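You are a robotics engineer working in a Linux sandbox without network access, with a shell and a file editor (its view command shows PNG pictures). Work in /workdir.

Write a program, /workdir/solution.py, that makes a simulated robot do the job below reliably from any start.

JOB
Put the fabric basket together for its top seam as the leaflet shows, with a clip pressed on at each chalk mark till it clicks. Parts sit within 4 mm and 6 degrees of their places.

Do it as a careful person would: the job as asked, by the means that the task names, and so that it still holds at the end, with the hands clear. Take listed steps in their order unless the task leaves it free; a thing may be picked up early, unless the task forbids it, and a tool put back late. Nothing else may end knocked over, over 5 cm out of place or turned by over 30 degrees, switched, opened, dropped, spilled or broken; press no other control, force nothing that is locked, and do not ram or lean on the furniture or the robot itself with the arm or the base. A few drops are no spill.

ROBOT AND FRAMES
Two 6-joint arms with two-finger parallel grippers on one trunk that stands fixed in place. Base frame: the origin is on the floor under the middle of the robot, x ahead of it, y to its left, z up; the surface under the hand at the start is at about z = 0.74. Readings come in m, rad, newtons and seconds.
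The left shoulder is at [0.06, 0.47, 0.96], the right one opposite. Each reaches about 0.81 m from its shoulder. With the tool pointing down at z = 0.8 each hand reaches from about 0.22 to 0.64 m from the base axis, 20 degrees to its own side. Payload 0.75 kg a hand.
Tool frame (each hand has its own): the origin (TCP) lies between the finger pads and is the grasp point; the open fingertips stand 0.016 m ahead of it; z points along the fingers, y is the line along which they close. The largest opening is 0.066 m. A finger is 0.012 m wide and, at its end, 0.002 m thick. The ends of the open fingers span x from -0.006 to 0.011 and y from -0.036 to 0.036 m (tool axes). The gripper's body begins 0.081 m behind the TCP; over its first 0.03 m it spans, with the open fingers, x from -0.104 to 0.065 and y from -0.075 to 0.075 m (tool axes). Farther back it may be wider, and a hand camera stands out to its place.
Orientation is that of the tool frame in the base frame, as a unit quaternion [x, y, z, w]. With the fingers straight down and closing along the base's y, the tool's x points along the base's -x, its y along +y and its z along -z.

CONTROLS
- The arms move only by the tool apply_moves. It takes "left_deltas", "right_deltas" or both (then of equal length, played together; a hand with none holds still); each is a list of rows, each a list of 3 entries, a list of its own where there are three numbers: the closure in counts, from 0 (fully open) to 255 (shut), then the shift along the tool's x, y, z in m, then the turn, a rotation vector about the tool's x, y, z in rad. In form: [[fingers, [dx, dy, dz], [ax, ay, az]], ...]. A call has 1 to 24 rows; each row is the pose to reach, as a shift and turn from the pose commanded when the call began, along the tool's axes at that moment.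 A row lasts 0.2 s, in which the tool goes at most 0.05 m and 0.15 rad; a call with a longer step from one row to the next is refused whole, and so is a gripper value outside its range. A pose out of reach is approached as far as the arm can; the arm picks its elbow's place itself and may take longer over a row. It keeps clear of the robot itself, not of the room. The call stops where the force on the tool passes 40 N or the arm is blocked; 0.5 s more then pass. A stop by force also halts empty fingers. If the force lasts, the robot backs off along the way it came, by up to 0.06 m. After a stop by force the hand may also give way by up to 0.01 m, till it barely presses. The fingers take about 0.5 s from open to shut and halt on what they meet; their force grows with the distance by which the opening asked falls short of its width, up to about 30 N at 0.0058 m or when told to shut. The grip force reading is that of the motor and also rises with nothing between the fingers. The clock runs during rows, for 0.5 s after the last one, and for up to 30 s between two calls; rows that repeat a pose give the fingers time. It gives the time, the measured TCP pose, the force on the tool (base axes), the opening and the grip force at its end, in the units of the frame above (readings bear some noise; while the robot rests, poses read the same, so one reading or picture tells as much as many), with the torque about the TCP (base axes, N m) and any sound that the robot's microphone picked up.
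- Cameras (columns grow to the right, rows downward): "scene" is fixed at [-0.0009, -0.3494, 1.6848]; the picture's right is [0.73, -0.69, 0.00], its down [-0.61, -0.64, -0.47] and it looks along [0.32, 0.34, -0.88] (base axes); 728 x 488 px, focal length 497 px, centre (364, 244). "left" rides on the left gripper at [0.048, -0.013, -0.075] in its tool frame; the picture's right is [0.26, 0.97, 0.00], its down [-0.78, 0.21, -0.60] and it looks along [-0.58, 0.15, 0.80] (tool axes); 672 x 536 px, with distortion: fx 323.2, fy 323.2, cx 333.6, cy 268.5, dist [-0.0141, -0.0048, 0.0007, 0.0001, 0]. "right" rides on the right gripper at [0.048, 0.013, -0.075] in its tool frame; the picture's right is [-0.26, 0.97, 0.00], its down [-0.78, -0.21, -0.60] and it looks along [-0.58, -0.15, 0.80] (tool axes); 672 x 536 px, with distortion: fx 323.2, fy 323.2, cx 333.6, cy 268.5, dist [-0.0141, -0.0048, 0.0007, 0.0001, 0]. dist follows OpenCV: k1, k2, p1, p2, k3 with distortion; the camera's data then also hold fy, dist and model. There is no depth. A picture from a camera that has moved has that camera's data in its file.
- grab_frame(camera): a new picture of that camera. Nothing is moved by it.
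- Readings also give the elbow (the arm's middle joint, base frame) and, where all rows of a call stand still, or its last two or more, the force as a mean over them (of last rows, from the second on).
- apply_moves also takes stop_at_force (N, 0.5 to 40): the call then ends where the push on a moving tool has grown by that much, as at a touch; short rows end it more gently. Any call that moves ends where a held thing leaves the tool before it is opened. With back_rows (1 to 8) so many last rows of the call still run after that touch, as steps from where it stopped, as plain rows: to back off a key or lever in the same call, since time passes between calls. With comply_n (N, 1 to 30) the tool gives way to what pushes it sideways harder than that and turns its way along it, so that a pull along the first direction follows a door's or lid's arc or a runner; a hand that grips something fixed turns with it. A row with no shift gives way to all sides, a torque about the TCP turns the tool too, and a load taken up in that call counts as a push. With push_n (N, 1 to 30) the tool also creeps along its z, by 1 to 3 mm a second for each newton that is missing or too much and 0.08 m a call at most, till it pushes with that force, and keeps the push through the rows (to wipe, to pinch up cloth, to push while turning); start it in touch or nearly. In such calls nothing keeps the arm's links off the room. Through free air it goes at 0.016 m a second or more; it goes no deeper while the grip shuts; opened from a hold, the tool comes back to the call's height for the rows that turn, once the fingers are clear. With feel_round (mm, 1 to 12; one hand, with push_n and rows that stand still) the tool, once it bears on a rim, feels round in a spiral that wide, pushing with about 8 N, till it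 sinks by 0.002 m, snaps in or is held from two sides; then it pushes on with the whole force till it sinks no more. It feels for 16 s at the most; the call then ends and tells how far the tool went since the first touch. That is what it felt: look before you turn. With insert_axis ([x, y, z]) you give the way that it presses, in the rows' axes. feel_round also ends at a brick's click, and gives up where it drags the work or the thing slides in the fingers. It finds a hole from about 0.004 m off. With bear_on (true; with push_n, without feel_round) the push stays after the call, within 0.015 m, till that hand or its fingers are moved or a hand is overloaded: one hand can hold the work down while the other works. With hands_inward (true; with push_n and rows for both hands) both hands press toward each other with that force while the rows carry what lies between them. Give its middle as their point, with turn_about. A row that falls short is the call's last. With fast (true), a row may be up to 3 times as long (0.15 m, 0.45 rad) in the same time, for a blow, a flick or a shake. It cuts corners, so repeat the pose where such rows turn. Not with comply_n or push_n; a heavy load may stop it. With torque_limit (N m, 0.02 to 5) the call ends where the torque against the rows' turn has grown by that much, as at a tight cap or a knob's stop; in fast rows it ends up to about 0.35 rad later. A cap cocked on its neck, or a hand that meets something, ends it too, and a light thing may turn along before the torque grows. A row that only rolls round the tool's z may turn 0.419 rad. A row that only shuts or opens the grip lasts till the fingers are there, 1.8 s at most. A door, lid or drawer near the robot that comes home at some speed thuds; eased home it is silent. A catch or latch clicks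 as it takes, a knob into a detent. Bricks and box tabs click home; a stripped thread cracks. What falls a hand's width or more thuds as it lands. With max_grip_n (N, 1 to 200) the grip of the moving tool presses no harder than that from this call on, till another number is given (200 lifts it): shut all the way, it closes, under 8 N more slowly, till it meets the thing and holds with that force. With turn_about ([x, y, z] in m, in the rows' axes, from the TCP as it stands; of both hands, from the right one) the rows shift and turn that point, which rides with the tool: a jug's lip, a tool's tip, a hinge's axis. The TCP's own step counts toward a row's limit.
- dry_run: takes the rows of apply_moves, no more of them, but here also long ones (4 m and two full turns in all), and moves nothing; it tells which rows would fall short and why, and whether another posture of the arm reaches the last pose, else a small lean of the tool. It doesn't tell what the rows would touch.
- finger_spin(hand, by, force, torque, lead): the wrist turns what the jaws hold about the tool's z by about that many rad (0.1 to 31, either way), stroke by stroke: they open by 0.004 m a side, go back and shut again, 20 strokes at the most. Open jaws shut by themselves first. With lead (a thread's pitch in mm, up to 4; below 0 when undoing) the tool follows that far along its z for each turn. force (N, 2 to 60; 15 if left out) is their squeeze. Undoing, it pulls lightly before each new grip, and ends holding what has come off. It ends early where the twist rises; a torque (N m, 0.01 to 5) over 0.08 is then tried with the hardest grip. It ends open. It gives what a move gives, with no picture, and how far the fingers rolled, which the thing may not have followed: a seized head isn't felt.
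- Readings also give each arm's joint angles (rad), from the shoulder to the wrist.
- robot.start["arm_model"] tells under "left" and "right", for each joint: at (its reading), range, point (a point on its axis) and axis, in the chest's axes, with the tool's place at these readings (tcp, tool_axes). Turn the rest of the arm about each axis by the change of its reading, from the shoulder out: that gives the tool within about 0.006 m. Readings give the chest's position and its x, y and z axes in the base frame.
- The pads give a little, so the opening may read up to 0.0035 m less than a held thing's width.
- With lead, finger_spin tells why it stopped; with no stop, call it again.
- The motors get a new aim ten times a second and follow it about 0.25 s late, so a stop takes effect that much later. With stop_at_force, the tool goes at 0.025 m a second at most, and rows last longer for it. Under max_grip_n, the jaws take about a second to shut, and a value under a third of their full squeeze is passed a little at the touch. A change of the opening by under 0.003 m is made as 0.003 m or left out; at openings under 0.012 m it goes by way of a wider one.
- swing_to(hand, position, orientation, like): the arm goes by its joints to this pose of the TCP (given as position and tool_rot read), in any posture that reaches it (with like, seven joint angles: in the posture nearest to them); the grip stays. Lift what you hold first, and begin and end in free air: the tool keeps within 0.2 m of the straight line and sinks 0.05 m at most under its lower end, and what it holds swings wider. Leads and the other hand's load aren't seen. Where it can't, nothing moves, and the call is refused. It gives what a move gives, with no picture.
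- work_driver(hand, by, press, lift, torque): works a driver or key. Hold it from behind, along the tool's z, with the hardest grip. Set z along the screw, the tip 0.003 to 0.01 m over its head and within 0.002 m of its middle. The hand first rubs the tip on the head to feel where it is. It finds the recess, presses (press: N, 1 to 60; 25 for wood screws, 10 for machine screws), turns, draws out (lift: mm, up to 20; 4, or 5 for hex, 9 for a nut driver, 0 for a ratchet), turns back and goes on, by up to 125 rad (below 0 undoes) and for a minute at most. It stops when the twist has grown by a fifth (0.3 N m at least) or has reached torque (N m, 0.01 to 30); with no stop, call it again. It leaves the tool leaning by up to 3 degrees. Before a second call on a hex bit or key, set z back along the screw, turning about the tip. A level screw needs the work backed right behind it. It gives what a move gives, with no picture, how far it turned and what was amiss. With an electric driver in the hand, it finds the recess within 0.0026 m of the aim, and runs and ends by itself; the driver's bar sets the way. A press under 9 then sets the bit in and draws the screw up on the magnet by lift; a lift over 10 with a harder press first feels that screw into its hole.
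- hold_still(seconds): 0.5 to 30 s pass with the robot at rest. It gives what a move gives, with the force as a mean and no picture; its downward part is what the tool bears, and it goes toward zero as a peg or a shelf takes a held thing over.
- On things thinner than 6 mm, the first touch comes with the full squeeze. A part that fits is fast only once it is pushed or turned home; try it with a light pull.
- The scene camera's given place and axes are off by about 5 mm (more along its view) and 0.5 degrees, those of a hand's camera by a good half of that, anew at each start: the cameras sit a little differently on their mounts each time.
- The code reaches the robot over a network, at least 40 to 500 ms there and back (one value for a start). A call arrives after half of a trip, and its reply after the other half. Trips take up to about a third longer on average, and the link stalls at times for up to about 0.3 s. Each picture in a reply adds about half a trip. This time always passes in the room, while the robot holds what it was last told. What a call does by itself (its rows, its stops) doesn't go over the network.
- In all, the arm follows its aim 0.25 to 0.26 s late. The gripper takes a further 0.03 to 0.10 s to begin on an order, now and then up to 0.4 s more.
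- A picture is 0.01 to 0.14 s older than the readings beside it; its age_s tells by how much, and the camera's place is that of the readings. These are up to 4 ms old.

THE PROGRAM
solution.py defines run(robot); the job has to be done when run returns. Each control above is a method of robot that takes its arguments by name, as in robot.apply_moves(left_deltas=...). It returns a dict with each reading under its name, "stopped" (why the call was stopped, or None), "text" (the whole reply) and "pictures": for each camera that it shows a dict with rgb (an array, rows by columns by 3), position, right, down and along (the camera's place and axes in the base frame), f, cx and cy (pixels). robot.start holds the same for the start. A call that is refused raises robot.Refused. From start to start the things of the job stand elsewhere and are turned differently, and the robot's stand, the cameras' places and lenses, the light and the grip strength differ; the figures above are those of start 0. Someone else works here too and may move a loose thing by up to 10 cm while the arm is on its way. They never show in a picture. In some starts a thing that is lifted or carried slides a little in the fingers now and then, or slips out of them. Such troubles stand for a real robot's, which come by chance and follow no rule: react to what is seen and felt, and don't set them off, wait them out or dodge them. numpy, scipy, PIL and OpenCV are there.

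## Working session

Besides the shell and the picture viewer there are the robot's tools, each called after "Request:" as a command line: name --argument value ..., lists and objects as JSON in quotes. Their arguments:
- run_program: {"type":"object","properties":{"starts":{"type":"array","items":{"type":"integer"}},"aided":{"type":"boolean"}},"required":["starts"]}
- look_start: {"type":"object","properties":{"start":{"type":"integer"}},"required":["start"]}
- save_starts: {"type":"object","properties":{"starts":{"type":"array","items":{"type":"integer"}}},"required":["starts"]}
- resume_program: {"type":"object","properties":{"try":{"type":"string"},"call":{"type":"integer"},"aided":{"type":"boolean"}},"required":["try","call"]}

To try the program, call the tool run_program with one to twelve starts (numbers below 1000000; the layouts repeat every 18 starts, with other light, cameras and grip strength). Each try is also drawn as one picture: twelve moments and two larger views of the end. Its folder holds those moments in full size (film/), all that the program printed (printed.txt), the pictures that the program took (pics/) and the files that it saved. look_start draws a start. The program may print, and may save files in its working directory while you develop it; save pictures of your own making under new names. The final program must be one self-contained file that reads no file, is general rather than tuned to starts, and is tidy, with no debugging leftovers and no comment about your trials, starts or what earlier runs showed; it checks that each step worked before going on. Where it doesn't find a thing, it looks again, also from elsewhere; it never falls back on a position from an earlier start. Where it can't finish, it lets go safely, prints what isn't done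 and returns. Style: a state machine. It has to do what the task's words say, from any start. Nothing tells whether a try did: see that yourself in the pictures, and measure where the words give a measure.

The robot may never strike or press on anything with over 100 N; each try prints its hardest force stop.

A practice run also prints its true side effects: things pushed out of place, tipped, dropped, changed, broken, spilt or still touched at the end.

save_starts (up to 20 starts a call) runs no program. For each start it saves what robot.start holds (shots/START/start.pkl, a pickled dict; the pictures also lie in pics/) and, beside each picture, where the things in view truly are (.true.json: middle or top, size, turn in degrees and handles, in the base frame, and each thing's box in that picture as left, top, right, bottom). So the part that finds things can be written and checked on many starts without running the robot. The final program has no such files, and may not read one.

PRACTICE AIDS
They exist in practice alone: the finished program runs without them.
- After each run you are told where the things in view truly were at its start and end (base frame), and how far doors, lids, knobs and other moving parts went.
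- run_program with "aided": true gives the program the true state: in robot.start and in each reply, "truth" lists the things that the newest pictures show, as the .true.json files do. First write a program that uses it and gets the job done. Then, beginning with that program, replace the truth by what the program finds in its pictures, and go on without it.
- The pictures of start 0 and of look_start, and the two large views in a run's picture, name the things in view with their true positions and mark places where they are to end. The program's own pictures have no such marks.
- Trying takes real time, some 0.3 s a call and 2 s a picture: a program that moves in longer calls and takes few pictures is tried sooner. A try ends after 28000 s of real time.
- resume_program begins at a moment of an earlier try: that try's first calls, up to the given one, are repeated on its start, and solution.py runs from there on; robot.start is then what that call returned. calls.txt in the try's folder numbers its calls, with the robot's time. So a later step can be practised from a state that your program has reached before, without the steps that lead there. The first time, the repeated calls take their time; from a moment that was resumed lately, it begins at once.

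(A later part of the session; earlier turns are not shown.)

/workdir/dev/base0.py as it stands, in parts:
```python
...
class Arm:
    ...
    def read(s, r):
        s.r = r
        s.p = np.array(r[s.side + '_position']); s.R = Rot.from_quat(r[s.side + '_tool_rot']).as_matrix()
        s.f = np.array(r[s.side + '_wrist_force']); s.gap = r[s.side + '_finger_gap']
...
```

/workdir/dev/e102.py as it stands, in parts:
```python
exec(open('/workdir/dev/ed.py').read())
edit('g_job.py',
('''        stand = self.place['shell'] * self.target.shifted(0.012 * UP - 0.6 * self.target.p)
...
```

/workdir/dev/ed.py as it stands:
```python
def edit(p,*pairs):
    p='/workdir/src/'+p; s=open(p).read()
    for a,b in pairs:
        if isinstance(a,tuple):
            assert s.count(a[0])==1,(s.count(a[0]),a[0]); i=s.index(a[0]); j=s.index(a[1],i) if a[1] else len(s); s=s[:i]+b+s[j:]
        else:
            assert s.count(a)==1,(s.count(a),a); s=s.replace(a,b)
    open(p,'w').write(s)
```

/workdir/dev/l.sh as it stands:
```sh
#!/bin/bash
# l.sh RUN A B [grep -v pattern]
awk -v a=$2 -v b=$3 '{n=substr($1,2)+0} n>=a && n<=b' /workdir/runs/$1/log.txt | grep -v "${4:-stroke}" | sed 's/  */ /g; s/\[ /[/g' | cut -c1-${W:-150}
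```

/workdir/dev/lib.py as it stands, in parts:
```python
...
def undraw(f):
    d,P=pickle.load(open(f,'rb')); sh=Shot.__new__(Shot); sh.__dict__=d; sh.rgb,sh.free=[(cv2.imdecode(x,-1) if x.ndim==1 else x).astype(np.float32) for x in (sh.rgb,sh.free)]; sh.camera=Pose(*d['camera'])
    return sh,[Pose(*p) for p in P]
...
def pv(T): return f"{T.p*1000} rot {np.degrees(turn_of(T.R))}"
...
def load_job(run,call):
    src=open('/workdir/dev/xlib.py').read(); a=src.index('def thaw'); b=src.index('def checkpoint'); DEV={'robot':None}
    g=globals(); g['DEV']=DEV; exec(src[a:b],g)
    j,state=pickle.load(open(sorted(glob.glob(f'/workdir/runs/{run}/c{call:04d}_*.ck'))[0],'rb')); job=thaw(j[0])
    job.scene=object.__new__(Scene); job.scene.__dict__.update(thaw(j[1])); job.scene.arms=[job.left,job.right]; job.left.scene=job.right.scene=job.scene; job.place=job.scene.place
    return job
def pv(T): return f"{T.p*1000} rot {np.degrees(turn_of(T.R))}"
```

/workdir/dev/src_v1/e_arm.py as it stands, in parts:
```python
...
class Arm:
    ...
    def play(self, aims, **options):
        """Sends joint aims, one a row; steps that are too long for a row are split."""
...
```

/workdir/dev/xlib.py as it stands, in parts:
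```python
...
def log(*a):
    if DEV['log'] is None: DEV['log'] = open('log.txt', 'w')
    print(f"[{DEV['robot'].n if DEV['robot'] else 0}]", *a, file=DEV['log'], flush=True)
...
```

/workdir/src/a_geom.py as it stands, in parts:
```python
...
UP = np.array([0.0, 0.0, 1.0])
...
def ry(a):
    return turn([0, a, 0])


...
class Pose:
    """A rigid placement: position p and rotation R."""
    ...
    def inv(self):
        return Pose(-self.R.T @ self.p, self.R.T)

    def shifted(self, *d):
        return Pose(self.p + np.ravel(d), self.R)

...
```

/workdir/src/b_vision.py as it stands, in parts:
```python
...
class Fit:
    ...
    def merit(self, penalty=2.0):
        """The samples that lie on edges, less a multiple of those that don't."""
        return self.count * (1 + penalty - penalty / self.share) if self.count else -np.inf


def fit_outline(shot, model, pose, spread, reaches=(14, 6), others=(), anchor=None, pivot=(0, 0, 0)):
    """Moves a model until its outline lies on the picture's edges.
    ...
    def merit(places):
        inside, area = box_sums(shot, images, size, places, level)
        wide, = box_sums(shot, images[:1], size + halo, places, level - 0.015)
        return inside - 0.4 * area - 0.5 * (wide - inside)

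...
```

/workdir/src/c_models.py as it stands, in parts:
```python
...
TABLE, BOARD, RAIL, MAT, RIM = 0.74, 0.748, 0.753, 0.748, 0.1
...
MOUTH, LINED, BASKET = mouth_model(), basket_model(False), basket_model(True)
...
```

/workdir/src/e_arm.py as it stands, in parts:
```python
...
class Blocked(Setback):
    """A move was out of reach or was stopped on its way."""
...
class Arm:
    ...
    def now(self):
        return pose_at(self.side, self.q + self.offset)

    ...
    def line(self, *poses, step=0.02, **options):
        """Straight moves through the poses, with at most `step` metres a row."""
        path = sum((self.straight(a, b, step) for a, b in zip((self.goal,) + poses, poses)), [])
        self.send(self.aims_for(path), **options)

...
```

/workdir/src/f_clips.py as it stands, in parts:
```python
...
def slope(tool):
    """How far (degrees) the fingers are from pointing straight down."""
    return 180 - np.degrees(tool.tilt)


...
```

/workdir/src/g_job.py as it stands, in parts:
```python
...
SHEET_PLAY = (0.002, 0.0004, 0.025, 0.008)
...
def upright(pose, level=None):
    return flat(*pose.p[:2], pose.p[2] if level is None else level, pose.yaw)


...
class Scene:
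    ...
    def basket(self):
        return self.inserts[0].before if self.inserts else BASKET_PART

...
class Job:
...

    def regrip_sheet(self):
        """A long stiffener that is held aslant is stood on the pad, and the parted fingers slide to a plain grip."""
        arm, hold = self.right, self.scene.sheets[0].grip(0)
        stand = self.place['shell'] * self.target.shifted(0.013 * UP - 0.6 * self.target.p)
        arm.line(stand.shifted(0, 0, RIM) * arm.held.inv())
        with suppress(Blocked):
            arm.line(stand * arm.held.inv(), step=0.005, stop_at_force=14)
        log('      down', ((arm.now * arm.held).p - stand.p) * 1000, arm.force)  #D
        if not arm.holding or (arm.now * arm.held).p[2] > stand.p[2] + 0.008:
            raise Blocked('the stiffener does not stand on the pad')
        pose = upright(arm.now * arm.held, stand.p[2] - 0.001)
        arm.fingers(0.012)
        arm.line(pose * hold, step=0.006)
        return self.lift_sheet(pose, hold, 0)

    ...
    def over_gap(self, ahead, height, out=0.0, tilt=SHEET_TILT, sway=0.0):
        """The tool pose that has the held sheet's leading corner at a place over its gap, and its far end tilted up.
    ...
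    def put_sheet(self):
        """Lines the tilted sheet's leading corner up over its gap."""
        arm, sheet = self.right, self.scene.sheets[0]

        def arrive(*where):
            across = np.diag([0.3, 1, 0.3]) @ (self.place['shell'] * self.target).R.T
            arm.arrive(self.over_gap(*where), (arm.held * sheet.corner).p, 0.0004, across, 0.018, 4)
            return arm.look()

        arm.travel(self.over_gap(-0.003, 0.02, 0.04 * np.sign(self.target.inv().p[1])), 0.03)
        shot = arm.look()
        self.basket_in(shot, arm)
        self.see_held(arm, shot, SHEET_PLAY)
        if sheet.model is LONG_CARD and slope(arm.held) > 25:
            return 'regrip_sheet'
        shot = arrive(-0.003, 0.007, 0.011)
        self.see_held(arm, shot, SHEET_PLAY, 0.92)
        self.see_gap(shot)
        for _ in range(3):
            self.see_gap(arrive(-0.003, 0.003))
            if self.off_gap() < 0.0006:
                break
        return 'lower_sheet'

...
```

```bash
cd /workdir && cat > x/e1.py <<'E'
exec(open('/workdir/dev/ed.py').read())
edit('g_job.py',
('''        stand = self.place['shell'] * self.target.shifted(0.013 * UP - 0.6 * self.target.p)
        arm.line(stand.shifted(0, 0, RIM) * arm.held.inv())
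        with suppress(Blocked):
            arm.line(stand * arm.held.inv(), step=0.005, stop_at_force=14)
        log('      down', ((arm.now * arm.held).p - stand.p) * 1000, arm.force)  #D
        if not arm.holding or (arm.now * arm.held).p[2] > stand.p[2] + 0.008:
            raise Blocked('the stiffener does not stand on the pad')
        pose = upright(arm.now * arm.held, stand.p[2] - 0.001)
''',
'''        stand = self.place['shell'] * self.target * Pose([0, self.inward(), 0.013])
        way = [self.over_gap(0, height, self.inward(), 0) for height in np.linspace(0.01, 0.013 - RIM, 6)]
        end = Pose(stand(arm.held.inv().p), way[-1].R)
        with suppress(Blocked):
            arm.line(*way, end, step=0.005, stop_at_force=14)
        log('      down', (arm.now.p - end.p) * 1000, arm.force, np.degrees((end * arm.held).tilt))  #D
        if not arm.holding or arm.now.p[2] > end.p[2] + 0.008:
            raise Blocked('the stiffener does not stand on the pad')
        pose = upright(stand.shifted(arm.now.p - end.p), stand.p[2] - 0.001)
'''),
('''    def regrip_sheet(self):
''','''    def inward(self):
        """A step from the held sheet's wall to the side on which the basket's middle lies."""
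        return 0.04 * np.sign(self.target.inv().p[1])

    def regrip_sheet(self):
'''),
("self.over_gap(-0.003, 0.02, 0.04 * np.sign(self.target.inv().p[1]))","self.over_gap(-0.003, 0.02, self.inward())"),
("slope(arm.held) > 25:","slope(arm.held) > 25 and self.setbacks < 4:"))
E
python3 x/e1.py && cat x/stop2.py && python3 dev/mk.py resume 065_start7368 193 regrip_sheet x/stop2.py; cat dev/mk.py | head -50
```

```text
_ns = Job.next_step
def _stop(self):
    s = _ns(self)
    return None if len(self.scene.sheets) <= 4 else s
Job.next_step = _stop
/workdir/runs/065_start7368/c0193_recover.ck
2331 lines
#!/usr/bin/env python3
"""mk.py [final] | [resume RUN CALL [STATE]] [extra.py]"""
import sys, glob, re, ast
a=sys.argv[1:]; src=''.join(open(f).read() for f in sorted(glob.glob('/workdir/src/*.py')))
if a[:1]==['final']:
    src=''.join(l for l in src.splitlines(True) if not l.rstrip().endswith('#D'))
else:
    src=src.replace("    job, state = Job(robot), 'survey'\n",'')
    src+=open('/workdir/dev/xlib.py').read()
    for f in a:
        if f.endswith('.py'): src+=open(f).read()
    a=[x for x in a if not x.endswith('.py')]
    if a[:1]==['resume']:
        f=sorted(glob.glob(f'/workdir/runs/{a[1]}/c{int(a[2]):04d}_*.ck'))[0]; print(f)
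        src+=f"\nRESUME=({open(f,'rb').read()!r},{int(a[2])},{(a[3] if len(a)>3 else None)!r})\n"
ast.parse(src); open('/workdir/solution.py','w').write(src); print(src.count('\n'),'lines')
```

Request:
resume_program --try "065_start7368" --call 193

```text
start 7368: the program ran to its end; ended at 483 s after 37 calls; force stops 0; side effects: none; picture: runs/066_start7368/film.png
truly, at the start (base frame, m): basket shell middle [0.507, 0.08, 0.79], turned -90.0 degrees; striped lining middle [0.583, 0.353, 0.796], turned -88.0 degrees; base pad middle [0.415, 0.32, 0.765], turned -88.0 degrees; long stiffener middle [0.623, -0.148, 0.794], turned -90.0 degrees; short stiffener middle [0.622, -0.3, 0.777], turned -90.0 degrees; basket handle middle [0.519, -0.138, 0.8], turned -90.0 degrees; long stiffener middle [0.573, -0.148, 0.794], turned -90.0 degrees; short stiffener middle [0.572, -0.3, 0.777], turned -90.0 degrees; basket handle middle [0.519, -0.282, 0.8], turned -90.0 degrees; binding clip middle [0.48, -0.132, 0.764], turned -98.0 degrees; binding clip middle [0.459, -0.24, 0.769], turned -90.0 degrees; binding clip middle [0.436, -0.31, 0.764], turned 20.0 degrees; binding clip middle [0.43, -0.019, 0.748], turned 3.0 degrees; binding clip middle [0.343, -0.172, 0.749], turned -60.0 degrees; binding clip middle [0.366, -0.219, 0.764], turned 135.0 degrees; binding clip middle [0.34, -0.281, 0.756], turned 41.0 degrees
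truly, at the end (base frame, m): basket shell middle [0.434, -0.467, 0.79], turned 179.0 degrees; striped lining middle [0.434, -0.467, 0.792], turned 179.0 degrees; base pad middle [0.434, -0.467, 0.765], turned 179.0 degrees; long stiffener middle [0.433, -0.532, 0.79], turned -2.0 degrees; short stiffener middle [0.621, -0.3, 0.777], turned -90.0 degrees; long stiffener middle [0.437, -0.402, 0.79], turned -2.0 degrees; short stiffener middle [0.571, -0.3, 0.777], turned -90.0 degrees; binding clip middle [0.435, -0.31, 0.764], turned 20.0 degrees; binding clip middle [0.427, -0.019, 0.749], turned 4.0 degrees; binding clip middle [0.342, -0.172, 0.749], turned -60.0 degrees; basket parts board middle [0.509, 0.351, 0.744], turned -88.0 degrees; basket parts board middle [0.506, -0.21, 0.756], turned -90.0 degrees
```

```bash
cd /workdir; for r in 7268 7387 7287 7325; do echo "== $r"; grep -n "SETBACK" runs/065_start$r/log.txt | cut -c1-150; done
```

```text
== 7268
369:[390] SETBACK in press_clip: the basket is not where it was
== 7387
313:[328] SETBACK in lower_sheet: the handle has missed its gap
350:[365] SETBACK in lower_sheet: the handle has missed its gap
354:[368] SETBACK in put_sheet: the basket is not where it was
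384:[391] SETBACK in lower_sheet: it does not go in
== 7287
48:[37] SETBACK in lower_lining: it does not go in
249:[258] SETBACK in lower_sheet: the short stiffener has missed its gap
== 7325
410:[436] SETBACK in take_clip: there is no room to take this clip
```

```bash
cd /workdir && W=150 dev/l.sh 066_start7368 190 240 | head -50; echo; W=150 dev/l.sh 065_start7387 305 410
```

```text
[193] STATE regrip_sheet t=411
[195] down [2.54 0.69 6.11] [-11.7 -0.6 11.6] 0.14664569846392553
[199] grasp [41. 0. 89.] rot [180. -0. 0.] [-0.12 -3.12 -1.08] rot [0.42 -0.24 0.57] 0.0014
[200] lifted [0.07 2.32 -0.53] [-0.8 0.1 -5.2]
[200] STATE put_sheet t=434
[202] basket 0.86 151 [-2.03 0.11 0.96] rot [-0.05 -0.19 0.03]
[202] in hand 0.98 54 [3.44 -0.33 1.48] rot [-0.41 -0.05 0.09]
[206] in hand 0.98 54 [0.04 0.04 -0.1 ] rot [0. -0.04 -0.09]
[206] gap 0.77 133 [-0.5 -0.5 0. ]
[211] gap 0.76 40 [0. 0. 0.]
[211] miss [4.25 2.01 -2.82]
[216] gap 0.77 38 [0. 0. 0.]
[216] miss [3.95 -0.13 -3.7 ]
[216] STATE lower_sheet t=461
[217] sink [1.29 -0. -0.37] [-1.42 2.68 -0.36] [0.9 -0.6 1.7]
[219] step 0.002 0 [0.73 -0.29 0.33] [0.9 -0.5 3.1]
[220] step 0.002 0 [0.9 -0.34 0.73] [0.8 -0.7 3.2]
[221] step 0.002 0 [1.06 -0.3 0.63] [1.5 -0.4 3.3]
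[222] step 0.002 0 [0.92 -0.59 0.05] [2.9 0. 4. ]
[223] gap 0.79 75 [1.5 0. 0. ]
[223] in hand 1.00 30 [0.04 0. 0.05] rot [-0. -0.01 0.01]
[223] miss [0.51 -0.41 24.72]
[224] sink [1.24 -0.98 0.29] [-2.96 0.23 -1.11] [0.3 -1.7 3.5]
[229] STATE check_sheet t=483

[305] rack 0.94 212 [-0.85 1. 0.04] rot [0.27 0.29 -0.05]
[305] sheet 0.75 94 [-0.32 -0.39 0.66] rot [0.1 0.01 0.17]
[312] grasp [16. 0. 98.44] rot [180. -0. 0.] [0.65 -0.4 -1.73] rot [-0.17 -0.03 -0.33] 0.0013
[313] lifted [-0.57 -1.09 -4.74] [1.8 0.9 -4.1]
[313] STATE put_sheet t=610
[315] basket 0.95 128 [0.63 -0.51 -0.38] rot [0.23 -0.01 0.25]
[315] in hand 0.89 42 [1.24 -0.31 0.27] rot [-0.15 -0.33 0.1 ]
[318] in hand 1.00 47 [0.08 0.21 0.46] rot [0.06 -0.26 0.09]
[318] gap 0.80 106 [0. -0.25 -0. ]
[321] gap 0.79 21 [-0.25 -0.25 0. ]
[321] miss [2.09 0.08 -2.62]
[321] STATE lower_sheet t=624
[322] sink [-0.51 0.63 -0.38] [-1.1 -3.16 2.45] [0.4 0.2 3.2]
[324] step 0.002 0 [-0.81 -0.51 0.7 ] [1.8 0.2 3.5]
[325] step 0.002 0 [-0.45 -0.6 -0.49] [0.8 -0.2 4.3]
[326] step 0.002 0 [-0.38 -1. 0.23] [0.1 -0.5 3.6]
[327] step 0.002 0 [-0.6 -0.89 1.15] [2.1 -1. 3.7]
[328] gap 0.77 33 [0.5 0.5 0. ]
[328] in hand 0.77 40 [3.8 -0.57 2.48] rot [-0.28 -4.18 0.05]
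[328] SETBACK in lower_sheet: the handle has missed its gap
[328] STATE recover t=632
[329] STATE put_sheet t=634
[331] basket 0.94 131 [0. -0.19 -0.23] rot [-0.11 -0.28 0.13]
[331] in hand 0.78 51 [-1.4 -0.19 0.36] rot [-0.09 1.1 0.16]
[336] in hand 0.78 51 [-0.39 0.31 -0.28] rot [0.11 0.35 -0.06]
[336] gap 0.79 106 [0.75 -0.25 0. ]
[338] gap 0.77 11 [0.25 0. 0. ]
[338] miss [3.27 -0.01 -2.25]
[338] STATE lower_sheet t=648
[339] sink [1.02 -0.23 0.16] [0.11 6.42 -2.23] [1.7 0.6 1.9]
[341] step 0.002 0 [-0.21 0.12 -0.69] [-1.4 -0.9 1.3]
[342] step 0.002 0 [0.15 0.13 0.31] [-0.4 -0.9 3.6]
[343] step 0.002 0 [1.41 -0.44 0.84] [0.7 -0.3 5. ]
[344] step 0.002 0 [1.99 -0.21 3.47] [-1.1 -0.4 10.6]
[346] step 0.003 0.02 [0.04 0.11 0.29] [-0.1 0.4 2.1]
[347] step 0.003 0.02 [0.39 0.35 -0.57] [-0.1 0.5 2.3]
[348] step 0.003 0.02 [0.46 0.28 0.64] [-2.5 -0.2 6.3]
[349] step 0.003 0.02 [1.34 0.4 3.06] [-2.2 0.2 11.1]
[351] step 0.003 -0.02 [-0.45 1.75 -1.44] [-1. 0.3 1. ]
[352] step 0.003 -0.02 [-0.29 1.47 -0.33] [-0.8 1.6 2.5]
[353] step 0.003 -0.02 [0.28 1.4 0.59] [-0.4 -0.5 4.6]
[354] step 0.003 -0.02 [0.76 1.33 3.32] [-1.9 1.6 10.7]
[356] step 0.003 0.04 [-0.37 -1.13 -0.67] [0.1 -0.7 1.9]
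[357] step 0.003 0.04 [0.09 -0.51 -0.36] [-1.3 -0.3 2.2]
[358] step 0.003 0.04 [0.05 -0.67 0.27] [0.8 -0.2 6.8]
[359] step 0.003 0.04 [0.63 -0.95 3.09] [-1.2 -1.6 7.7]
[361] step 0.003 -0.04 [-0.94 2.02 -1.44] [-0.1 0.4 1.3]
[362] step 0.003 -0.04 [-0.58 1.84 -1.02] [-0.1 0.6 3. ]
[363] step 0.003 -0.04 [-0.52 1.56 0.7 ] [-0.3 1.6 4.8]
[364] step 0.003 -0.04 [0.67 1.7 2.93] [-2.4 0.4 11.7]
[365] gap 0.68 44 [1.5 0.5 0. ]
[365] SETBACK in lower_sheet: the handle has missed its gap
[365] STATE recover t=688
[366] STATE put_sheet t=690
[368] basket 0.02 2 [3.22 0.41 0.06] rot [-0.01 0.01 0.19]
[368] SETBACK in put_sheet: the basket is not where it was
[368] STATE recover t=692
[369] STATE find_basket t=694
[371] locate shell 0 0.96 165 [509.65 -475.47 739.66] yaw -6.5 lean [-0.15 -0. ]
[371] STATE put_sheet t=698
[373] basket 0.91 136 [0.27 0.84 -0.52] rot [0.24 -0.1 0.31]
[373] in hand 0.89 55 [-0.71 0.06 -0.22] rot [0.04 0.86 0.07]
[378] in hand 0.91 52 [-0.76 0.23 -0.09] rot [0.02 0.77 -0.07]
[378] gap 0.82 93 [0.25 0.75 -0. ]
[383] gap 0.74 14 [-0.5 -1. 0. ]
[383] miss [1.29 -0.74 -3.6 ]
[388] gap 0.72 14 [-0.25 0.75 0. ]
[388] miss [1.61 1.5 -4.23]
[390] gap 0.78 12 [0. 0. 0.]
[390] miss [2.71 -0.16 -3.74]
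[390] STATE lower_sheet t=733
[391] sink [2.58 -1.23 7.31] [-5.2 -17.66 4.63] [0.6 -0.6 18.8]
[391] SETBACK in lower_sheet: it does not go in
[391] STATE recover t=735
[392] STATE put_sheet t=736
[394] basket 0.97 138 [-1.27 0.56 -0.74] rot [0.12 -0.04 0.22]
[394] in hand 1.00 66 [7.78 0.18 -2.11] rot [0.26 -3.6 -0.18]
[396] in hand 0.94 62 [-0.06 0.24 -0.55] rot [0.03 -0.13 -0.17]
[396] gap 0.83 75 [0. 0.25 -0. ]
[401] gap 0.78 4 [0.25 -0.5 0. ]
[401] miss [2.74 -0.08 -3.11]
[401] STATE lower_sheet t=750
[402] sink [-0.81 0.12 -1.11] [-0.03 2.85 -0.18] [1.9 1.2 3.5]
[404] step 0.002 0 [-1.05 -0.39 -0.1 ] [0.4 -0.5 3.5]
[405] step 0.002 0 [-1.18 -0.76 -0.27] [0.5 -0.6 4.4]
[406] step 0.002 0 [-0.6 -0.56 0.83] [-0.5 -0.5 4.1]
[407] step 0.002 0 [0.37 -0.75 0.05] [0.6 -0.9 4.4]
[408] gap 0.85 2 [0. -0.5 0. ]
[408] in hand 0.77 37 [0.59 -0.06 0.08] rot [0.01 -0.37 0.11]
[408] miss [-1.43 0.23 19.72]
[409] sink [0.33 0.88 1.98] [-1.81 -2. 3.94] [0.8 0.5 9.1]
```

```bash
cd /workdir && ls runs/065_start7387 | grep -E "^[cd]03(2[89]|3[0-9]|7[0-9]|9[0-6])" | tr '\n' ' '; cat dev/xlib.py | head -80
```

```text
c0328_recover.ck c0329_put_sheet.ck c0338_lower_sheet.ck c0371_put_sheet.ck c0390_lower_sheet.ck c0391_recover.ck c0392_put_sheet.ck d0328_held.jpg d0328_held.pkl d0328_over.jpg d0328_over.pkl d0331_basket.jpg d0331_basket.pkl d0331_held.jpg d0331_held.pkl d0336_held.jpg d0336_held.pkl d0336_over.jpg d0336_over.pkl d0338_over.jpg d0338_over.pkl d0371_shell.jpg d0371_shell.pkl d0373_basket.jpg d0373_basket.pkl d0373_held.jpg d0373_held.pkl d0378_held.jpg d0378_held.pkl d0378_over.jpg d0378_over.pkl d0390_over.jpg d0390_over.pkl d0394_basket.jpg d0394_basket.pkl d0394_held.jpg d0394_held.pkl d0396_held.jpg d0396_held.pkl d0396_over.jpg d0396_over.pkl 

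import pickle, time
np.set_printoptions(precision=2, suppress=True, linewidth=200)
def pp(T): return f"{T.p*1000} yaw {np.degrees(T.yaw):.1f} lean {np.degrees(T.R[:2,2])}"
def pv(T): return f"{T.p*1000} rot {np.degrees(turn_of(T.R))}"
class Counting:
    def __init__(s, robot, n=0): s.r, s.n, s.start, s.Refused, s.last = robot, n, robot.start, robot.Refused, robot.start
    def __getattr__(s, k):
        f = getattr(s.r, k)
        def g(**a):
            s.n += 1; r = f(**a); s.last = r if 'time_s' in r else s.last
            if 'truth' in r and r.get('pictures'): DEV['truth'] = r['truth']
            if r.get('stopped') or r.get('heard'): log('   ##', r.get('stopped'), r.get('heard'))
            return r
        return g
DEV = {'robot': None, 'truth': [], 'n': 0, 'log': None}
def log(*a):
    if DEV['log'] is None: DEV['log'] = open('log.txt', 'w')
    print(f"[{DEV['robot'].n if DEV['robot'] else 0}]", *a, file=DEV['log'], flush=True)
def draw(shot, fits, name, k=1.5):
    im = cv2.resize(np.clip(shot.rgb[:, :, ::-1], 0, 255).astype(np.uint8), None, fx=k, fy=k, interpolation=cv2.INTER_CUBIC)
    for f in fits:
        if not hasattr(f, 'debug'): continue
        for a, g in zip(f.debug[0], f.debug[2]):
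            cv2.circle(im, tuple(((a + 0.5) * k * 16 - 8).astype(int).tolist()), 16, (0, 255, 0) if g else (255, 0, 255), -1, cv2.LINE_AA, 4)
    n = DEV['robot'].n if DEV['robot'] else 0
    cv2.imwrite(f'd{n:04d}_{name}.jpg', im)
    d = dict(shot.__dict__, camera=(shot.camera.p, shot.camera.R), read=None, maps={}, rgb=cv2.imencode('.png', np.clip(shot.rgb, 0, 255).astype(np.uint8))[1], free=cv2.imencode('.png', shot.free.astype(np.uint8))[1])
    d = {k: v for k, v in d.items() if not isinstance(v, Pose)}
    pickle.dump((d, [(f.pose.p, f.pose.R) for f in fits]), open(f'd{n:04d}_{name}.pkl', 'wb'))
def tell(*names):
    for t in DEV['truth']:
        if any(n in t['name'] for n in names): log('   TRUE', t['name'], t['centre'], t['yaw'], t['tilt'], t['foot_top_z'])
def true_clip(pose):
    c=[t for t in DEV['truth'] if 'clip' in t['name']]
    if not c: return ''
    t=min(c,key=lambda t:np.linalg.norm(t['centre']-pose([0,0,0.0165]))); return f"true {t['tilt']} {np.round((t['centre']-pose([0,0,0.0165]))*1000)}"
def freeze(x):
    if isinstance(x, Scene) and DEV.get('in_scene'): return ('@s',)
    for k, v in globals().items():
        if v is x and k.isupper() and not isinstance(x, (int, float, str, bool, type(None), tuple, np.ndarray)): return ('@g', k)
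    if isinstance(x, Counting): return ('@r',)
    if isinstance(x, Shot): return None
    if type(x) is list and x and isinstance(x[0], np.ndarray) and x[0].ndim == 3: return ('@l', [None] * 7)
    if type(x) is dict: return ('@d', [(freeze(k), freeze(v)) for k, v in x.items()])
    if type(x) in (list, tuple): return ('@l' if type(x) is list else '@t', [freeze(v) for v in x])
    if type(x).__name__ in globals() and hasattr(x, '__dict__') and type(x).__module__ == Pose.__module__: return ('@o', type(x).__name__, {k: freeze(v) for k, v in x.__dict__.items() if k not in ('reply', 'debug')})
    return x
def thaw(x):
    if type(x) is not tuple: return x
    if x[0] == '@g': return globals()[x[1]]
    if x[0] == '@r': return DEV['robot']
    if x[0] == '@s': return None
    if x[0] == '@d': return {thaw(k): thaw(v) for k, v in x[1]}
    if x[0] in ('@l', '@t'): return (list if x[0] == '@l' else tuple)(thaw(v) for v in x[1])
    o = object.__new__(globals()[x[1]]); o.__dict__.update({k: thaw(v) for k, v in x[2].items()}); return o
def checkpoint(job, state):
    log('STATE', state, f"t={DEV['robot'].last.get('time_s',0):.0f}")
    pickle.dump(DEV.get('moves'), open('moves.pkl', 'wb'))
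    DEV['in_scene'] = True; sc = freeze({k: v for k, v in job.scene.__dict__.items() if k != 'arms'})
    pickle.dump(((freeze(job), sc), state), open(f"c{DEV['robot'].n:04d}_{state}.ck", 'wb'))
RESUME = None
def dev_job(robot):
    if not RESUME:
        DEV['robot'] = Counting(robot); return Job(DEV['robot']), 'survey'
    DEV['robot'] = Counting(robot, RESUME[1]); j, state = pickle.loads(RESUME[0]); job = thaw(j[0])
    job.scene = object.__new__(Scene); job.scene.__dict__.update(thaw(j[1])); job.scene.arms = [job.left, job.right]; job.left.scene = job.right.scene = job.scene; job.place = job.scene.place
    for a in (job.left, job.right): a.heard=''; a.take(robot.start); a.__dict__.setdefault('glimpses', [None] * 7)
    job.__dict__.setdefault('tried', [])
    return job, RESUME[2] or state
```

```bash
cd /workdir && python3 dev/mont.py -c 2 -s 0.6 runs/065_start7387/d0328_held.jpg runs/065_start7387/d0331_held.jpg runs/065_start7387/d0373_held.jpg runs/065_start7387/d0394_held.jpg; grep -h "in hand" runs/06[25]_start*/log.txt | grep -v tilt | awk '{print int($4*20)/20}' | sort -n | uniq -c
```

```text
      1 0.4
      2 0.45
      2 0.5
      2 0.55
      2 0.6
      2 0.65
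     13 0.7
     22 0.75
     26 0.8
     59 0.85
     86 0.9
    215 0.95
    151 1
```

View /workdir/v/a.png

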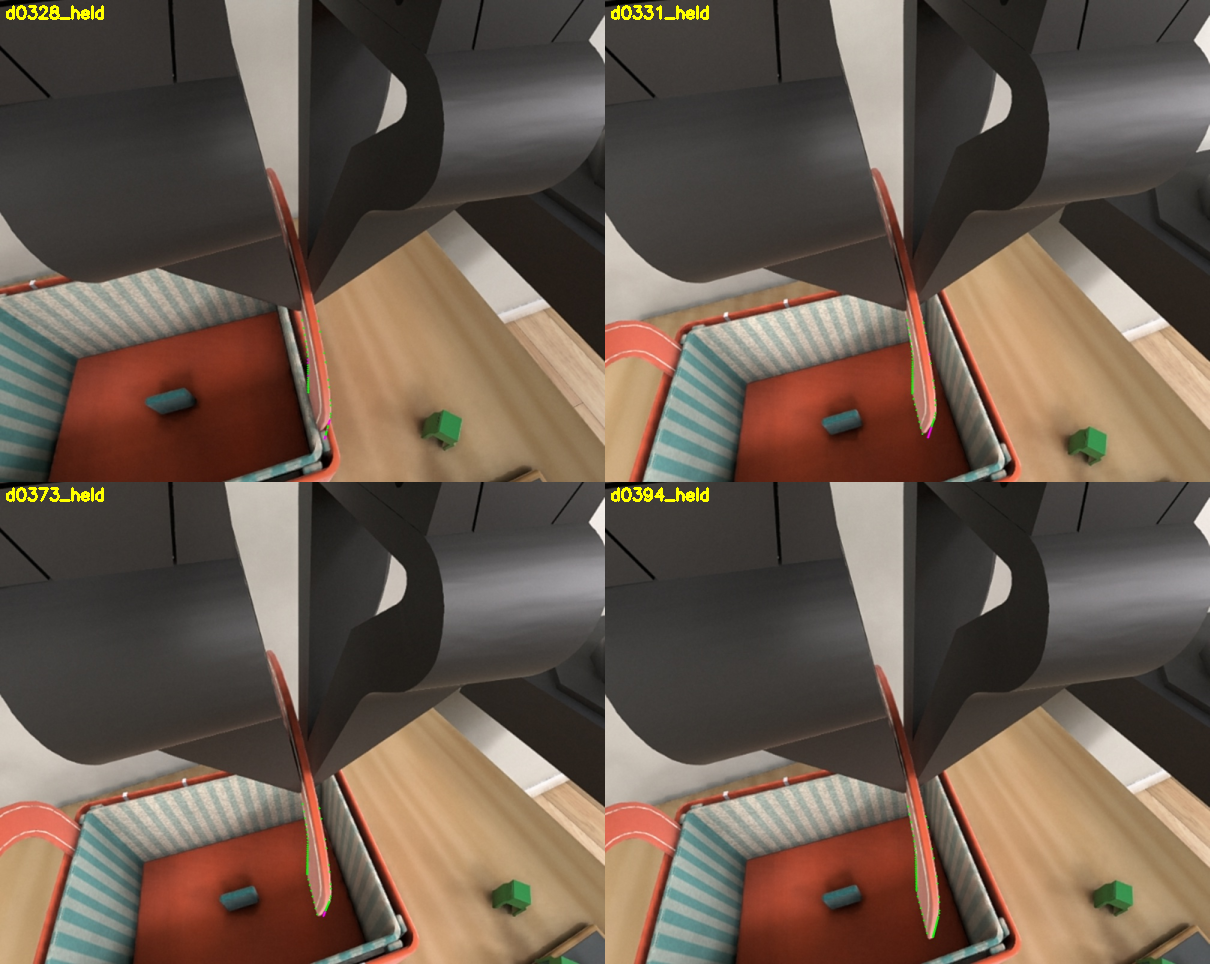

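```bash
cd /workdir && cat > x/r2.py <<'E'
exec(open('/workdir/dev/lib.py').read())
import re
def trial(run,call,ck):
    job=load_job(run,ck); arm=job.right
    shot,P=undraw(f'runs/{run}/d{call:04d}_held.pkl')
    now=shot.camera*arm.mount.inv(); held=now.inv()*P[0]
    others=[(BASKET,P[1])]; play=SHEET_PLAY
    def fit_with(wider, swing, reaches):
        spread = np.array([wider * play[0], play[1], wider * play[0], play[3], wider * play[2], play[3]])
        axes = held.R.T ** 2
        return fit_outline(shot, arm.load, now * Pose([0, 0, 0], ry(swing)) * held, np.r_[axes @ spread[:3], axes @ spread[3:]], reaches, others, pivot=held.inv().p)
    f=fit_with(1,0,(14,6)); print(run,call,'narrow',round(f.share,2),f.count,round(f.merit(0.5),1),pv(P[0].inv()*f.pose))
    for a in np.arange(-4,5)*0.09:
        f=fit_with(3,a,(30,12,5)); print('   ',round(a,2),round(f.share,2),f.count,round(f.merit(0.5),1),pv(P[0].inv()*f.pose))
trial('065_start7387',331,329); trial('065_start7387',373,371)
E
python3 x/r2.py; grep -n "def merit" -A4 src/b_vision.py
```

```text
065_start7387 331 narrow 0.85 53 48.5 [-0.79  0.02 -0.09] rot [0.03 0.84 0.1 ]
    -0.36 0.5 22 11.0 [-18.5    0.27   6.49] rot [ 0.27 17.88  0.23]
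    -0.27 0.85 22 20.0 [-11.55   0.3    2.47] rot [ 0.3  11.88  0.21]
    -0.18 1.0 49 49.0 [-2.1   0.19 -1.08] rot [0.15 2.57 0.12]
    -0.09 1.0 52 52.0 [-1.98  0.19 -0.94] rot [0.11 2.35 0.08]
    0.0 1.0 53 53.0 [-1.65  0.14 -0.82] rot [0.07 1.94 0.07]
    0.09 0.9 54 51.0 [-1.42  0.13 -0.77] rot [0.06 1.57 0.07]
    0.18 0.37 21 3.0 [24.97  0.36  2.83] rot [  0.05 -11.25  -0.02]
    0.27 0.29 17 -4.0 [30.02  0.15  4.32] rot [ -0.05 -16.32  -0.05]
    0.36 0.23 14 -10.0 [33.54  0.19  3.68] rot [ -0.04 -20.02  -0.13]
065_start7387 373 narrow 1.0 57 57.0 [-0.49  0.04 -0.36] rot [0.03 0.65 0.03]
    -0.36 0.48 22 10.0 [-17.39   0.31   5.2 ] rot [ 0.31 17.29  0.23]
    -0.27 0.89 24 22.5 [-10.76   0.22   2.13] rot [ 0.29 11.48  0.21]
    -0.18 0.98 48 47.5 [-1.29  0.12 -1.18] rot [0.11 1.74 0.09]
    -0.09 1.0 52 52.0 [-1.06  0.1  -1.17] rot [0.08 1.39 0.09]
    0.0 1.0 55 55.0 [-1.06  0.12 -1.05] rot [0.05 1.32 0.04]
    0.09 1.0 55 55.0 [-0.45  0.01 -0.87] rot [0.   0.63 0.07]
    0.18 0.74 48 39.5 [ 2.01 -0.29  0.28] rot [-0.12 -2.04  0.08]
    0.27 0.32 19 -1.0 [28.79  0.19  4.56] rot [ -0.04 -15.71  -0.05]
    0.36 0.33 20 0.0 [32.35  0.04  6.07] rot [ -0.14 -19.63  -0.09]
267:    def merit(self, penalty=2.0):
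268-        """The samples that lie on edges, less a multiple of those that don't."""
269-        return self.count * (1 + penalty - penalty / self.share) if self.count else -np.inf
270-
271-
--
341:    def merit(places):
342-        inside, area = box_sums(shot, images, size, places, level)
343-        wide, = box_sums(shot, images[:1], size + halo, places, level - 0.015)
344-        return inside - 0.4 * area - 0.5 * (wide - inside)
345-
```

```bash
cd /workdir && cat > x/r3.py <<'E'
exec(open('/workdir/dev/lib.py').read())
import re
out=[]
for logf in sorted(glob.glob('runs/06[25]_start*/log.txt')):
    run=logf.split('/')[1]; cks=sorted({int(os.path.basename(f)[1:5]) for f in glob.glob(f'runs/{run}/c*.ck')})
    for l in open(logf):
        m=re.match(r'\[(\d+)\]\s+in hand (\S+) (\d+)',l)
        if not m or 'tilt' in l: continue
        call,share,count=int(m[1]),float(m[2]),int(m[3])
        if not 0.72<=share<0.88: continue
        try:
            job=load_job(run,max(c for c in cks if c<call))
            arm=[a for a in (job.left,job.right) if a.load][0]
            shot,P=undraw(f'runs/{run}/d{call:04d}_held.pkl')
        except Exception as e: print('skip',run,call,e); continue
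        name=[k for k in ('LINING','PAD','BASKET','LONG_CARD','SHORT_CARD','HANDLE') if globals()[k] is arm.load][0]
        now=shot.camera*arm.mount.inv(); held=now.inv()*P[0]
        others=[(job.scene.basket.model,P[1])]*(name!='BASKET'); play={'LINING':(0.002, 0.0006, 0.02, 0.015),'PAD':(0.002, 0.0006, 0.02, 0.015),'BASKET':(0.003, 0.002, 0.05, 0.008)}.get(name,SHEET_PLAY)
        def fit_with(wider, swing, reaches):
            spread = np.array([wider * play[0], play[1], wider * play[0], play[3], wider * play[2], play[3]])
            axes = held.R.T ** 2
            return fit_outline(shot, arm.load, now * Pose([0, 0, 0], ry(swing)) * held, np.r_[axes @ spread[:3], axes @ spread[3:]], reaches, others, pivot=held.inv().p)
        m0=count*(1.5-0.5/share)
        w=max((fit_with(3,a,(30,12,5)) for a in np.arange(-4,5)*0.09),key=lambda f:f.merit(0.5))
        ok=w.share>share+0.12 and w.merit(0.5)>m0+6
        print('*' if ok else ' ',run[-4:],call,name,share,count,round(m0),'->',round(w.share,2),w.count,round(w.merit(0.5)),pv(P[0].inv()*w.pose),flush=True)
E
time python3 x/r3.py
```

```text
* 6367 35 LINING 0.77 63 54 -> 0.93 75 72 [-0.26  0.01 -0.86] rot [0.2  1.53 0.09]
* 6367 38 LINING 0.8 66 58 -> 0.93 75 72 [-0.21  0.04 -0.69] rot [0.17 1.27 0.15]
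  6367 40 LINING 0.82 67 60 -> 0.91 74 70 [-0.19  0.07 -0.61] rot [0.16 1.07 0.17]
  6367 226 SHORT_CARD 0.83 19 17 -> 0.83 19 17 [-0.43  0.08  0.36] rot [0.1  0.54 0.06]
  6367 298 HANDLE 0.85 40 36 -> 0.77 37 32 [-0.65 -0.13 -1.26] rot [-0.01  2.5  -0.02]
  6367 333 HANDLE 0.85 41 37 -> 0.88 42 39 [ 0.24 -0.05  0.45] rot [-0.01 -0.56  0.07]
  6443 36 LINING 0.84 64 58 -> 0.85 71 64 [ 0.22  0.13 -0.79] rot [ 0.41 -1.13  0.07]
  6443 39 LINING 0.87 67 62 -> 0.94 68 66 [-0.38 -0.07  0.45] rot [ 0.    1.74 -0.05]
* 6443 71 PAD 0.73 32 26 -> 0.96 43 42 [-7.12 -0.46  1.79] rot [-0.42  2.71  0.89]
  6443 245 SHORT_CARD 0.87 20 19 -> 0.87 20 18 [-0.29  0.09  0.22] rot [0.11 0.34 0.05]
  6443 266 SHORT_CARD 0.8 37 32 -> 0.83 38 34 [-0.06  0.03 -0.07] rot [0.04 0.05 0.03]
  7002 34 LINING 0.87 65 60 -> 0.92 67 64 [0.35 0.25 1.22] rot [-0.01 -1.14 -0.03]
  7002 38 LINING 0.86 64 59 -> 0.9 65 62 [0.39 0.2  1.36] rot [ 0.01 -1.25  0.  ]
  7002 211 SHORT_CARD 0.75 18 15 -> 0.79 19 16 [ 3.39  0.01 -2.16] rot [ 0.01 -3.53 -0.11]
  7002 232 SHORT_CARD 0.82 37 33 -> 0.87 39 36 [ 0.46  0.01 -0.47] rot [ 0.06 -1.25 -0.05]
  7002 272 HANDLE 0.82 37 33 -> 0.84 41 37 [ 0.35 -0.01 -0.09] rot [-0.02 -0.66  0.05]
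  7002 301 HANDLE 0.84 37 33 -> 0.84 37 34 [ 0.07 -0.05  0.3 ] rot [ 0.02 -0.09  0.06]
* 7021 41 LINING 0.78 63 54 -> 0.91 69 66 [0.39 0.37 1.87] rot [-0.12 -1.61 -0.2 ]
  7021 45 LINING 0.8 64 56 -> 0.91 69 66 [0.35 0.26 3.18] rot [-0.11 -1.23 -0.07]
* 7021 219 SHORT_CARD 0.73 36 29 -> 0.94 47 46 [ 1.36  0.04 -1.03] rot [ 0.06 -2.36 -0.1 ]
  7021 266 SHORT_CARD 0.84 37 33 -> 0.84 37 34 [0.03 0.03 0.3 ] rot [ 0.02 -0.01 -0.07]
* 7021 343 HANDLE 0.86 42 39 -> 1.0 59 59 [ 1.46 -0.29  3.89] rot [-0.2  -2.56  0.09]
* 7021 367 HANDLE 0.84 41 37 -> 1.0 63 63 [ 1.76 -0.34  3.38] rot [-0.18 -2.57  0.14]
  7040 39 LINING 0.87 74 68 -> 0.8 71 62 [0.15 0.14 1.19] rot [ 0.29 -1.85  0.12]
  7040 212 SHORT_CARD 0.87 20 19 -> 0.91 21 20 [-0.28  0.06  0.24] rot [0.07 0.36 0.03]
  7040 273 HANDLE 0.82 41 36 -> 0.84 41 37 [ 0.11  0.08 -0.18] rot [ 0.03 -0.36  0.03]
  7040 300 HANDLE 0.8 39 34 -> 0.84 41 37 [ 0.2  -0.07  0.63] rot [-0.05 -0.27  0.  ]
  7059 31 LINING 0.76 61 51 -> 0.87 69 64 [ 0.14  0.02 -0.44] rot [-0.15 -0.82  0.13]
* 7059 34 LINING 0.79 63 55 -> 0.93 71 68 [0.43 0.25 1.56] rot [-0.01 -1.53  0.03]
  7059 266 HANDLE 0.82 40 36 -> 0.84 41 37 [-0.24  0.06 -0.39] rot [0.05 0.3  0.04]
  7059 285 HANDLE 0.85 55 50 -> 0.88 56 52 [-0.23  0.21 -2.37] rot [ 0.05  0.18 -0.08]
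  7059 294 HANDLE 0.85 41 37 -> 0.85 41 38 [0.02 0.03 0.11] rot [ 0.04 -0.1   0.03]
  7078 287 HANDLE 0.83 38 34 -> 0.79 37 32 [-0.1   0.23 -0.62] rot [ 0.08 -0.12  0.  ]
  7078 321 HANDLE 0.87 40 37 -> 0.9 43 40 [-0.02  0.   -0.06] rot [ 0.02 -0.07  0.08]
  7097 42 LINING 0.87 66 61 -> 0.93 67 64 [-0.44 -0.48  4.52] rot [-0.1   0.48 -0.06]
  7097 143 BASKET 0.85 28 26 -> 0.84 27 24 [ 0.   -0.17 -0.09] rot [ 0.01 -0.07 -0.07]
  7097 256 SHORT_CARD 0.83 19 17 -> 0.83 19 17 [-0.14  0.03  0.09] rot [0.04 0.17 0.03]
  7097 331 HANDLE 0.87 40 37 -> 0.85 41 38 [ 0.08  0.   -0.02] rot [ 0.01 -0.28  0.07]
  7097 360 HANDLE 0.82 40 36 -> 0.84 41 37 [ 0.07 -0.05  0.73] rot [ 0.01 -0.13  0.05]
* 7116 442 LONG_CARD 0.78 31 27 -> 1.0 43 43 [10.18  0.11  2.1 ] rot [ 0.1  -6.78  0.01]
  7135 224 SHORT_CARD 0.83 20 18 -> 0.84 21 19 [-0.14  0.02  0.05] rot [0.04 0.16 0.05]
  7135 246 SHORT_CARD 0.87 40 37 -> 0.87 40 37 [0.02 0.01 0.24] rot [ 0.01  0.02 -0.05]
  7135 286 HANDLE 0.74 35 29 -> 0.75 36 30 [ 0.    0.14 -0.32] rot [ 0.06 -0.24  0.04]
  7154 221 SHORT_CARD 0.85 22 20 -> 0.85 22 20 [-0.06  0.01  0.03] rot [0.02 0.07 0.02]
  7173 38 LINING 0.85 62 57 -> 0.89 62 58 [0.38 0.11 0.93] rot [ 0.14 -1.15  0.14]
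  7173 42 LINING 0.86 62 57 -> 0.96 67 66 [0.6  0.25 5.36] rot [0.27 0.25 0.34]
  7173 234 SHORT_CARD 0.79 19 16 -> 0.83 20 18 [-0.16  0.02  0.07] rot [0.04 0.18 0.05]
  7173 293 HANDLE 0.75 36 30 -> 0.82 41 36 [ 0.15  0.39 -0.75] rot [ 0.18 -0.68  0.11]
  7192 34 LINING 0.87 66 61 -> 0.93 68 66 [0.24 0.39 3.06] rot [ 0.18 -0.22 -0.01]
  7192 38 LINING 0.87 67 62 -> 0.93 68 66 [0.29 0.31 2.85] rot [ 0.21 -0.35  0.06]
  7192 223 SHORT_CARD 0.87 40 37 -> 0.89 41 38 [-0.02  0.04  0.  ] rot [ 0.04  0.05 -0.04]
  7192 263 HANDLE 0.83 40 36 -> 0.9 43 40 [-0.38  0.16  0.04] rot [0.1  0.48 0.02]
  7192 291 HANDLE 0.72 34 27 -> 0.67 32 24 [ 0.39 -0.36  0.45] rot [-0.18 -0.27 -0.02]
* 7211 123 BASKET 0.84 36 33 -> 1.0 46 46 [ 0.41 -1.65 -1.26] rot [-1.75 -0.55 -0.19]
  7211 325 HANDLE 0.85 41 37 -> 0.88 43 40 [-0.    0.16 -0.51] rot [ 0.07 -0.24  0.03]
* 7230 113 BASKET 0.86 37 34 -> 1.0 45 45 [-0.24  8.27 -7.77] rot [ 4.08 -0.54 -0.15]
* 7230 279 HANDLE 0.78 38 33 -> 0.93 42 40 [-0.63 -0.02  0.26] rot [ 0.02  1.03 -0.01]
  7249 342 HANDLE 0.72 29 23 -> 0.79 38 33 [ 2.83 -0.12  0.63] rot [-0.07 -3.36  0.02]
  7249 375 HANDLE 0.72 29 23 -> 0.72 36 29 [ 5.61 -0.53  0.21] rot [-0.22 -4.91  0.01]
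  7268 231 SHORT_CARD 0.83 19 17 -> 0.87 20 18 [-0.15  0.03  0.14] rot [0.04 0.2  0.01]
  7268 253 SHORT_CARD 0.87 40 37 -> 0.89 41 38 [0.06 0.03 0.04] rot [ 0.01 -0.12 -0.06]
  7268 294 HANDLE 0.85 34 31 -> 0.92 33 31 [-2.89  0.1  -0.71] rot [ 0.06  3.85 -0.03]
  7287 32 LINING 0.87 67 62 -> 0.96 72 70 [0.25 0.41 4.05] rot [ 0.03 -0.26 -0.03]
* 7287 111 BASKET 0.79 38 33 -> 0.98 46 46 [ 0.05 -4.57 -4.41] rot [-2.08  0.53 -0.43]
  7287 223 SHORT_CARD 0.87 20 19 -> 0.91 21 20 [-0.29  0.07  0.16] rot [0.1  0.33 0.07]
  7287 312 HANDLE 0.78 35 30 -> 0.78 36 31 [-0.4   0.12 -0.03] rot [0.1  0.42 0.09]
* 7306 68 PAD 0.76 35 29 -> 1.0 45 45 [-0.86 -0.04 -0.81] rot [0.07 1.11 0.06]
  7306 128 BASKET 0.8 41 36 -> 0.86 48 44 [-0.12  0.99 -4.99] rot [-0.46 -0.66  0.03]
  7306 297 HANDLE 0.79 38 33 -> 0.83 40 36 [ 0.21  0.09 -0.03] rot [ 0.04 -0.52  0.06]
  7306 326 HANDLE 0.75 36 30 -> 0.81 39 34 [ 0.2  -0.13  0.17] rot [-0.06 -0.27  0.06]
* 7325 37 LINING 0.76 61 51 -> 0.92 69 66 [-0.77 -0.33  1.43] rot [-0.01  2.78 -0.01]
* 7325 40 LINING 0.74 59 49 -> 0.92 70 67 [-0.55 -0.25  0.83] rot [ 0.04  2.19 -0.02]
  7325 236 SHORT_CARD 0.87 20 19 -> 0.91 21 20 [ 0.29 -0.04 -0.14] rot [-0.06 -0.32 -0.05]
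  7325 299 HANDLE 0.82 40 36 -> 0.92 45 43 [ 0.    0.08 -0.25] rot [ 0.03 -0.16  0.02]
  7330 37 LINING 0.77 59 50 -> 0.87 62 58 [0.61 0.41 1.91] rot [ 0.07 -2.31 -0.1 ]
* 7330 40 LINING 0.77 59 50 -> 0.9 66 62 [ 0.3  -0.03 -1.28] rot [-0.13 -2.07  0.07]
* 7330 43 LINING 0.77 59 50 -> 0.93 65 62 [0.62 0.29 0.89] rot [ 0.04 -2.61 -0.02]
  7330 286 HANDLE 0.81 38 34 -> 0.85 39 36 [-0.38  0.44 -2.36] rot [0.26 0.09 0.06]
  7330 314 HANDLE 0.86 42 39 -> 0.84 41 37 [ 0.03  0.05 -0.06] rot [ 0.02 -0.18  0.01]
* 7349 37 LINING 0.74 56 46 -> 0.89 66 62 [-0.26 -0.36  3.97] rot [-0.12  0.06  0.07]
* 7349 40 LINING 0.74 57 47 -> 0.88 65 60 [-0.2  -0.29  3.34] rot [-0.09  0.09  0.03]
  7349 235 SHORT_CARD 0.86 19 17 -> 0.78 21 18 [-6.52  0.04 11.28] rot [-0.02 17.67  0.31]
  7349 258 SHORT_CARD 0.8 33 29 -> 0.85 39 36 [ 0.18  0.02 -0.35] rot [-0.01 -0.52 -0.04]
  7349 326 HANDLE 0.73 24 20 -> 0.57 29 18 [10.59 -0.45  1.41] rot [ -0.26 -10.84  -0.09]
  7387 36 LINING 0.84 69 62 -> 0.88 72 67 [0.1  0.29 3.21] rot [-0.01  0.02  0.05]
  7387 246 SHORT_CARD 0.87 40 37 -> 0.87 40 37 [0.05 0.03 0.11] rot [ 0.01 -0.07 -0.07]
  7387 328 HANDLE 0.77 40 34 -> 0.64 35 25 [ 7.8  -0.46  0.73] rot [-0.25 -7.61 -0.04]
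* 7387 331 HANDLE 0.78 51 44 -> 1.0 53 53 [-1.65  0.14 -0.82] rot [0.07 1.94 0.07]
* 7387 336 HANDLE 0.78 51 44 -> 1.0 55 55 [-1.82  0.4  -1.63] rot [ 0.15  1.84 -0.04]
  7387 408 HANDLE 0.77 37 31 -> 0.8 39 34 [ 0.13 -0.1   0.2 ] rot [-0.   -0.2   0.09]
real	0m34.495s
user	0m33.893s
sys	0m0.544s
```

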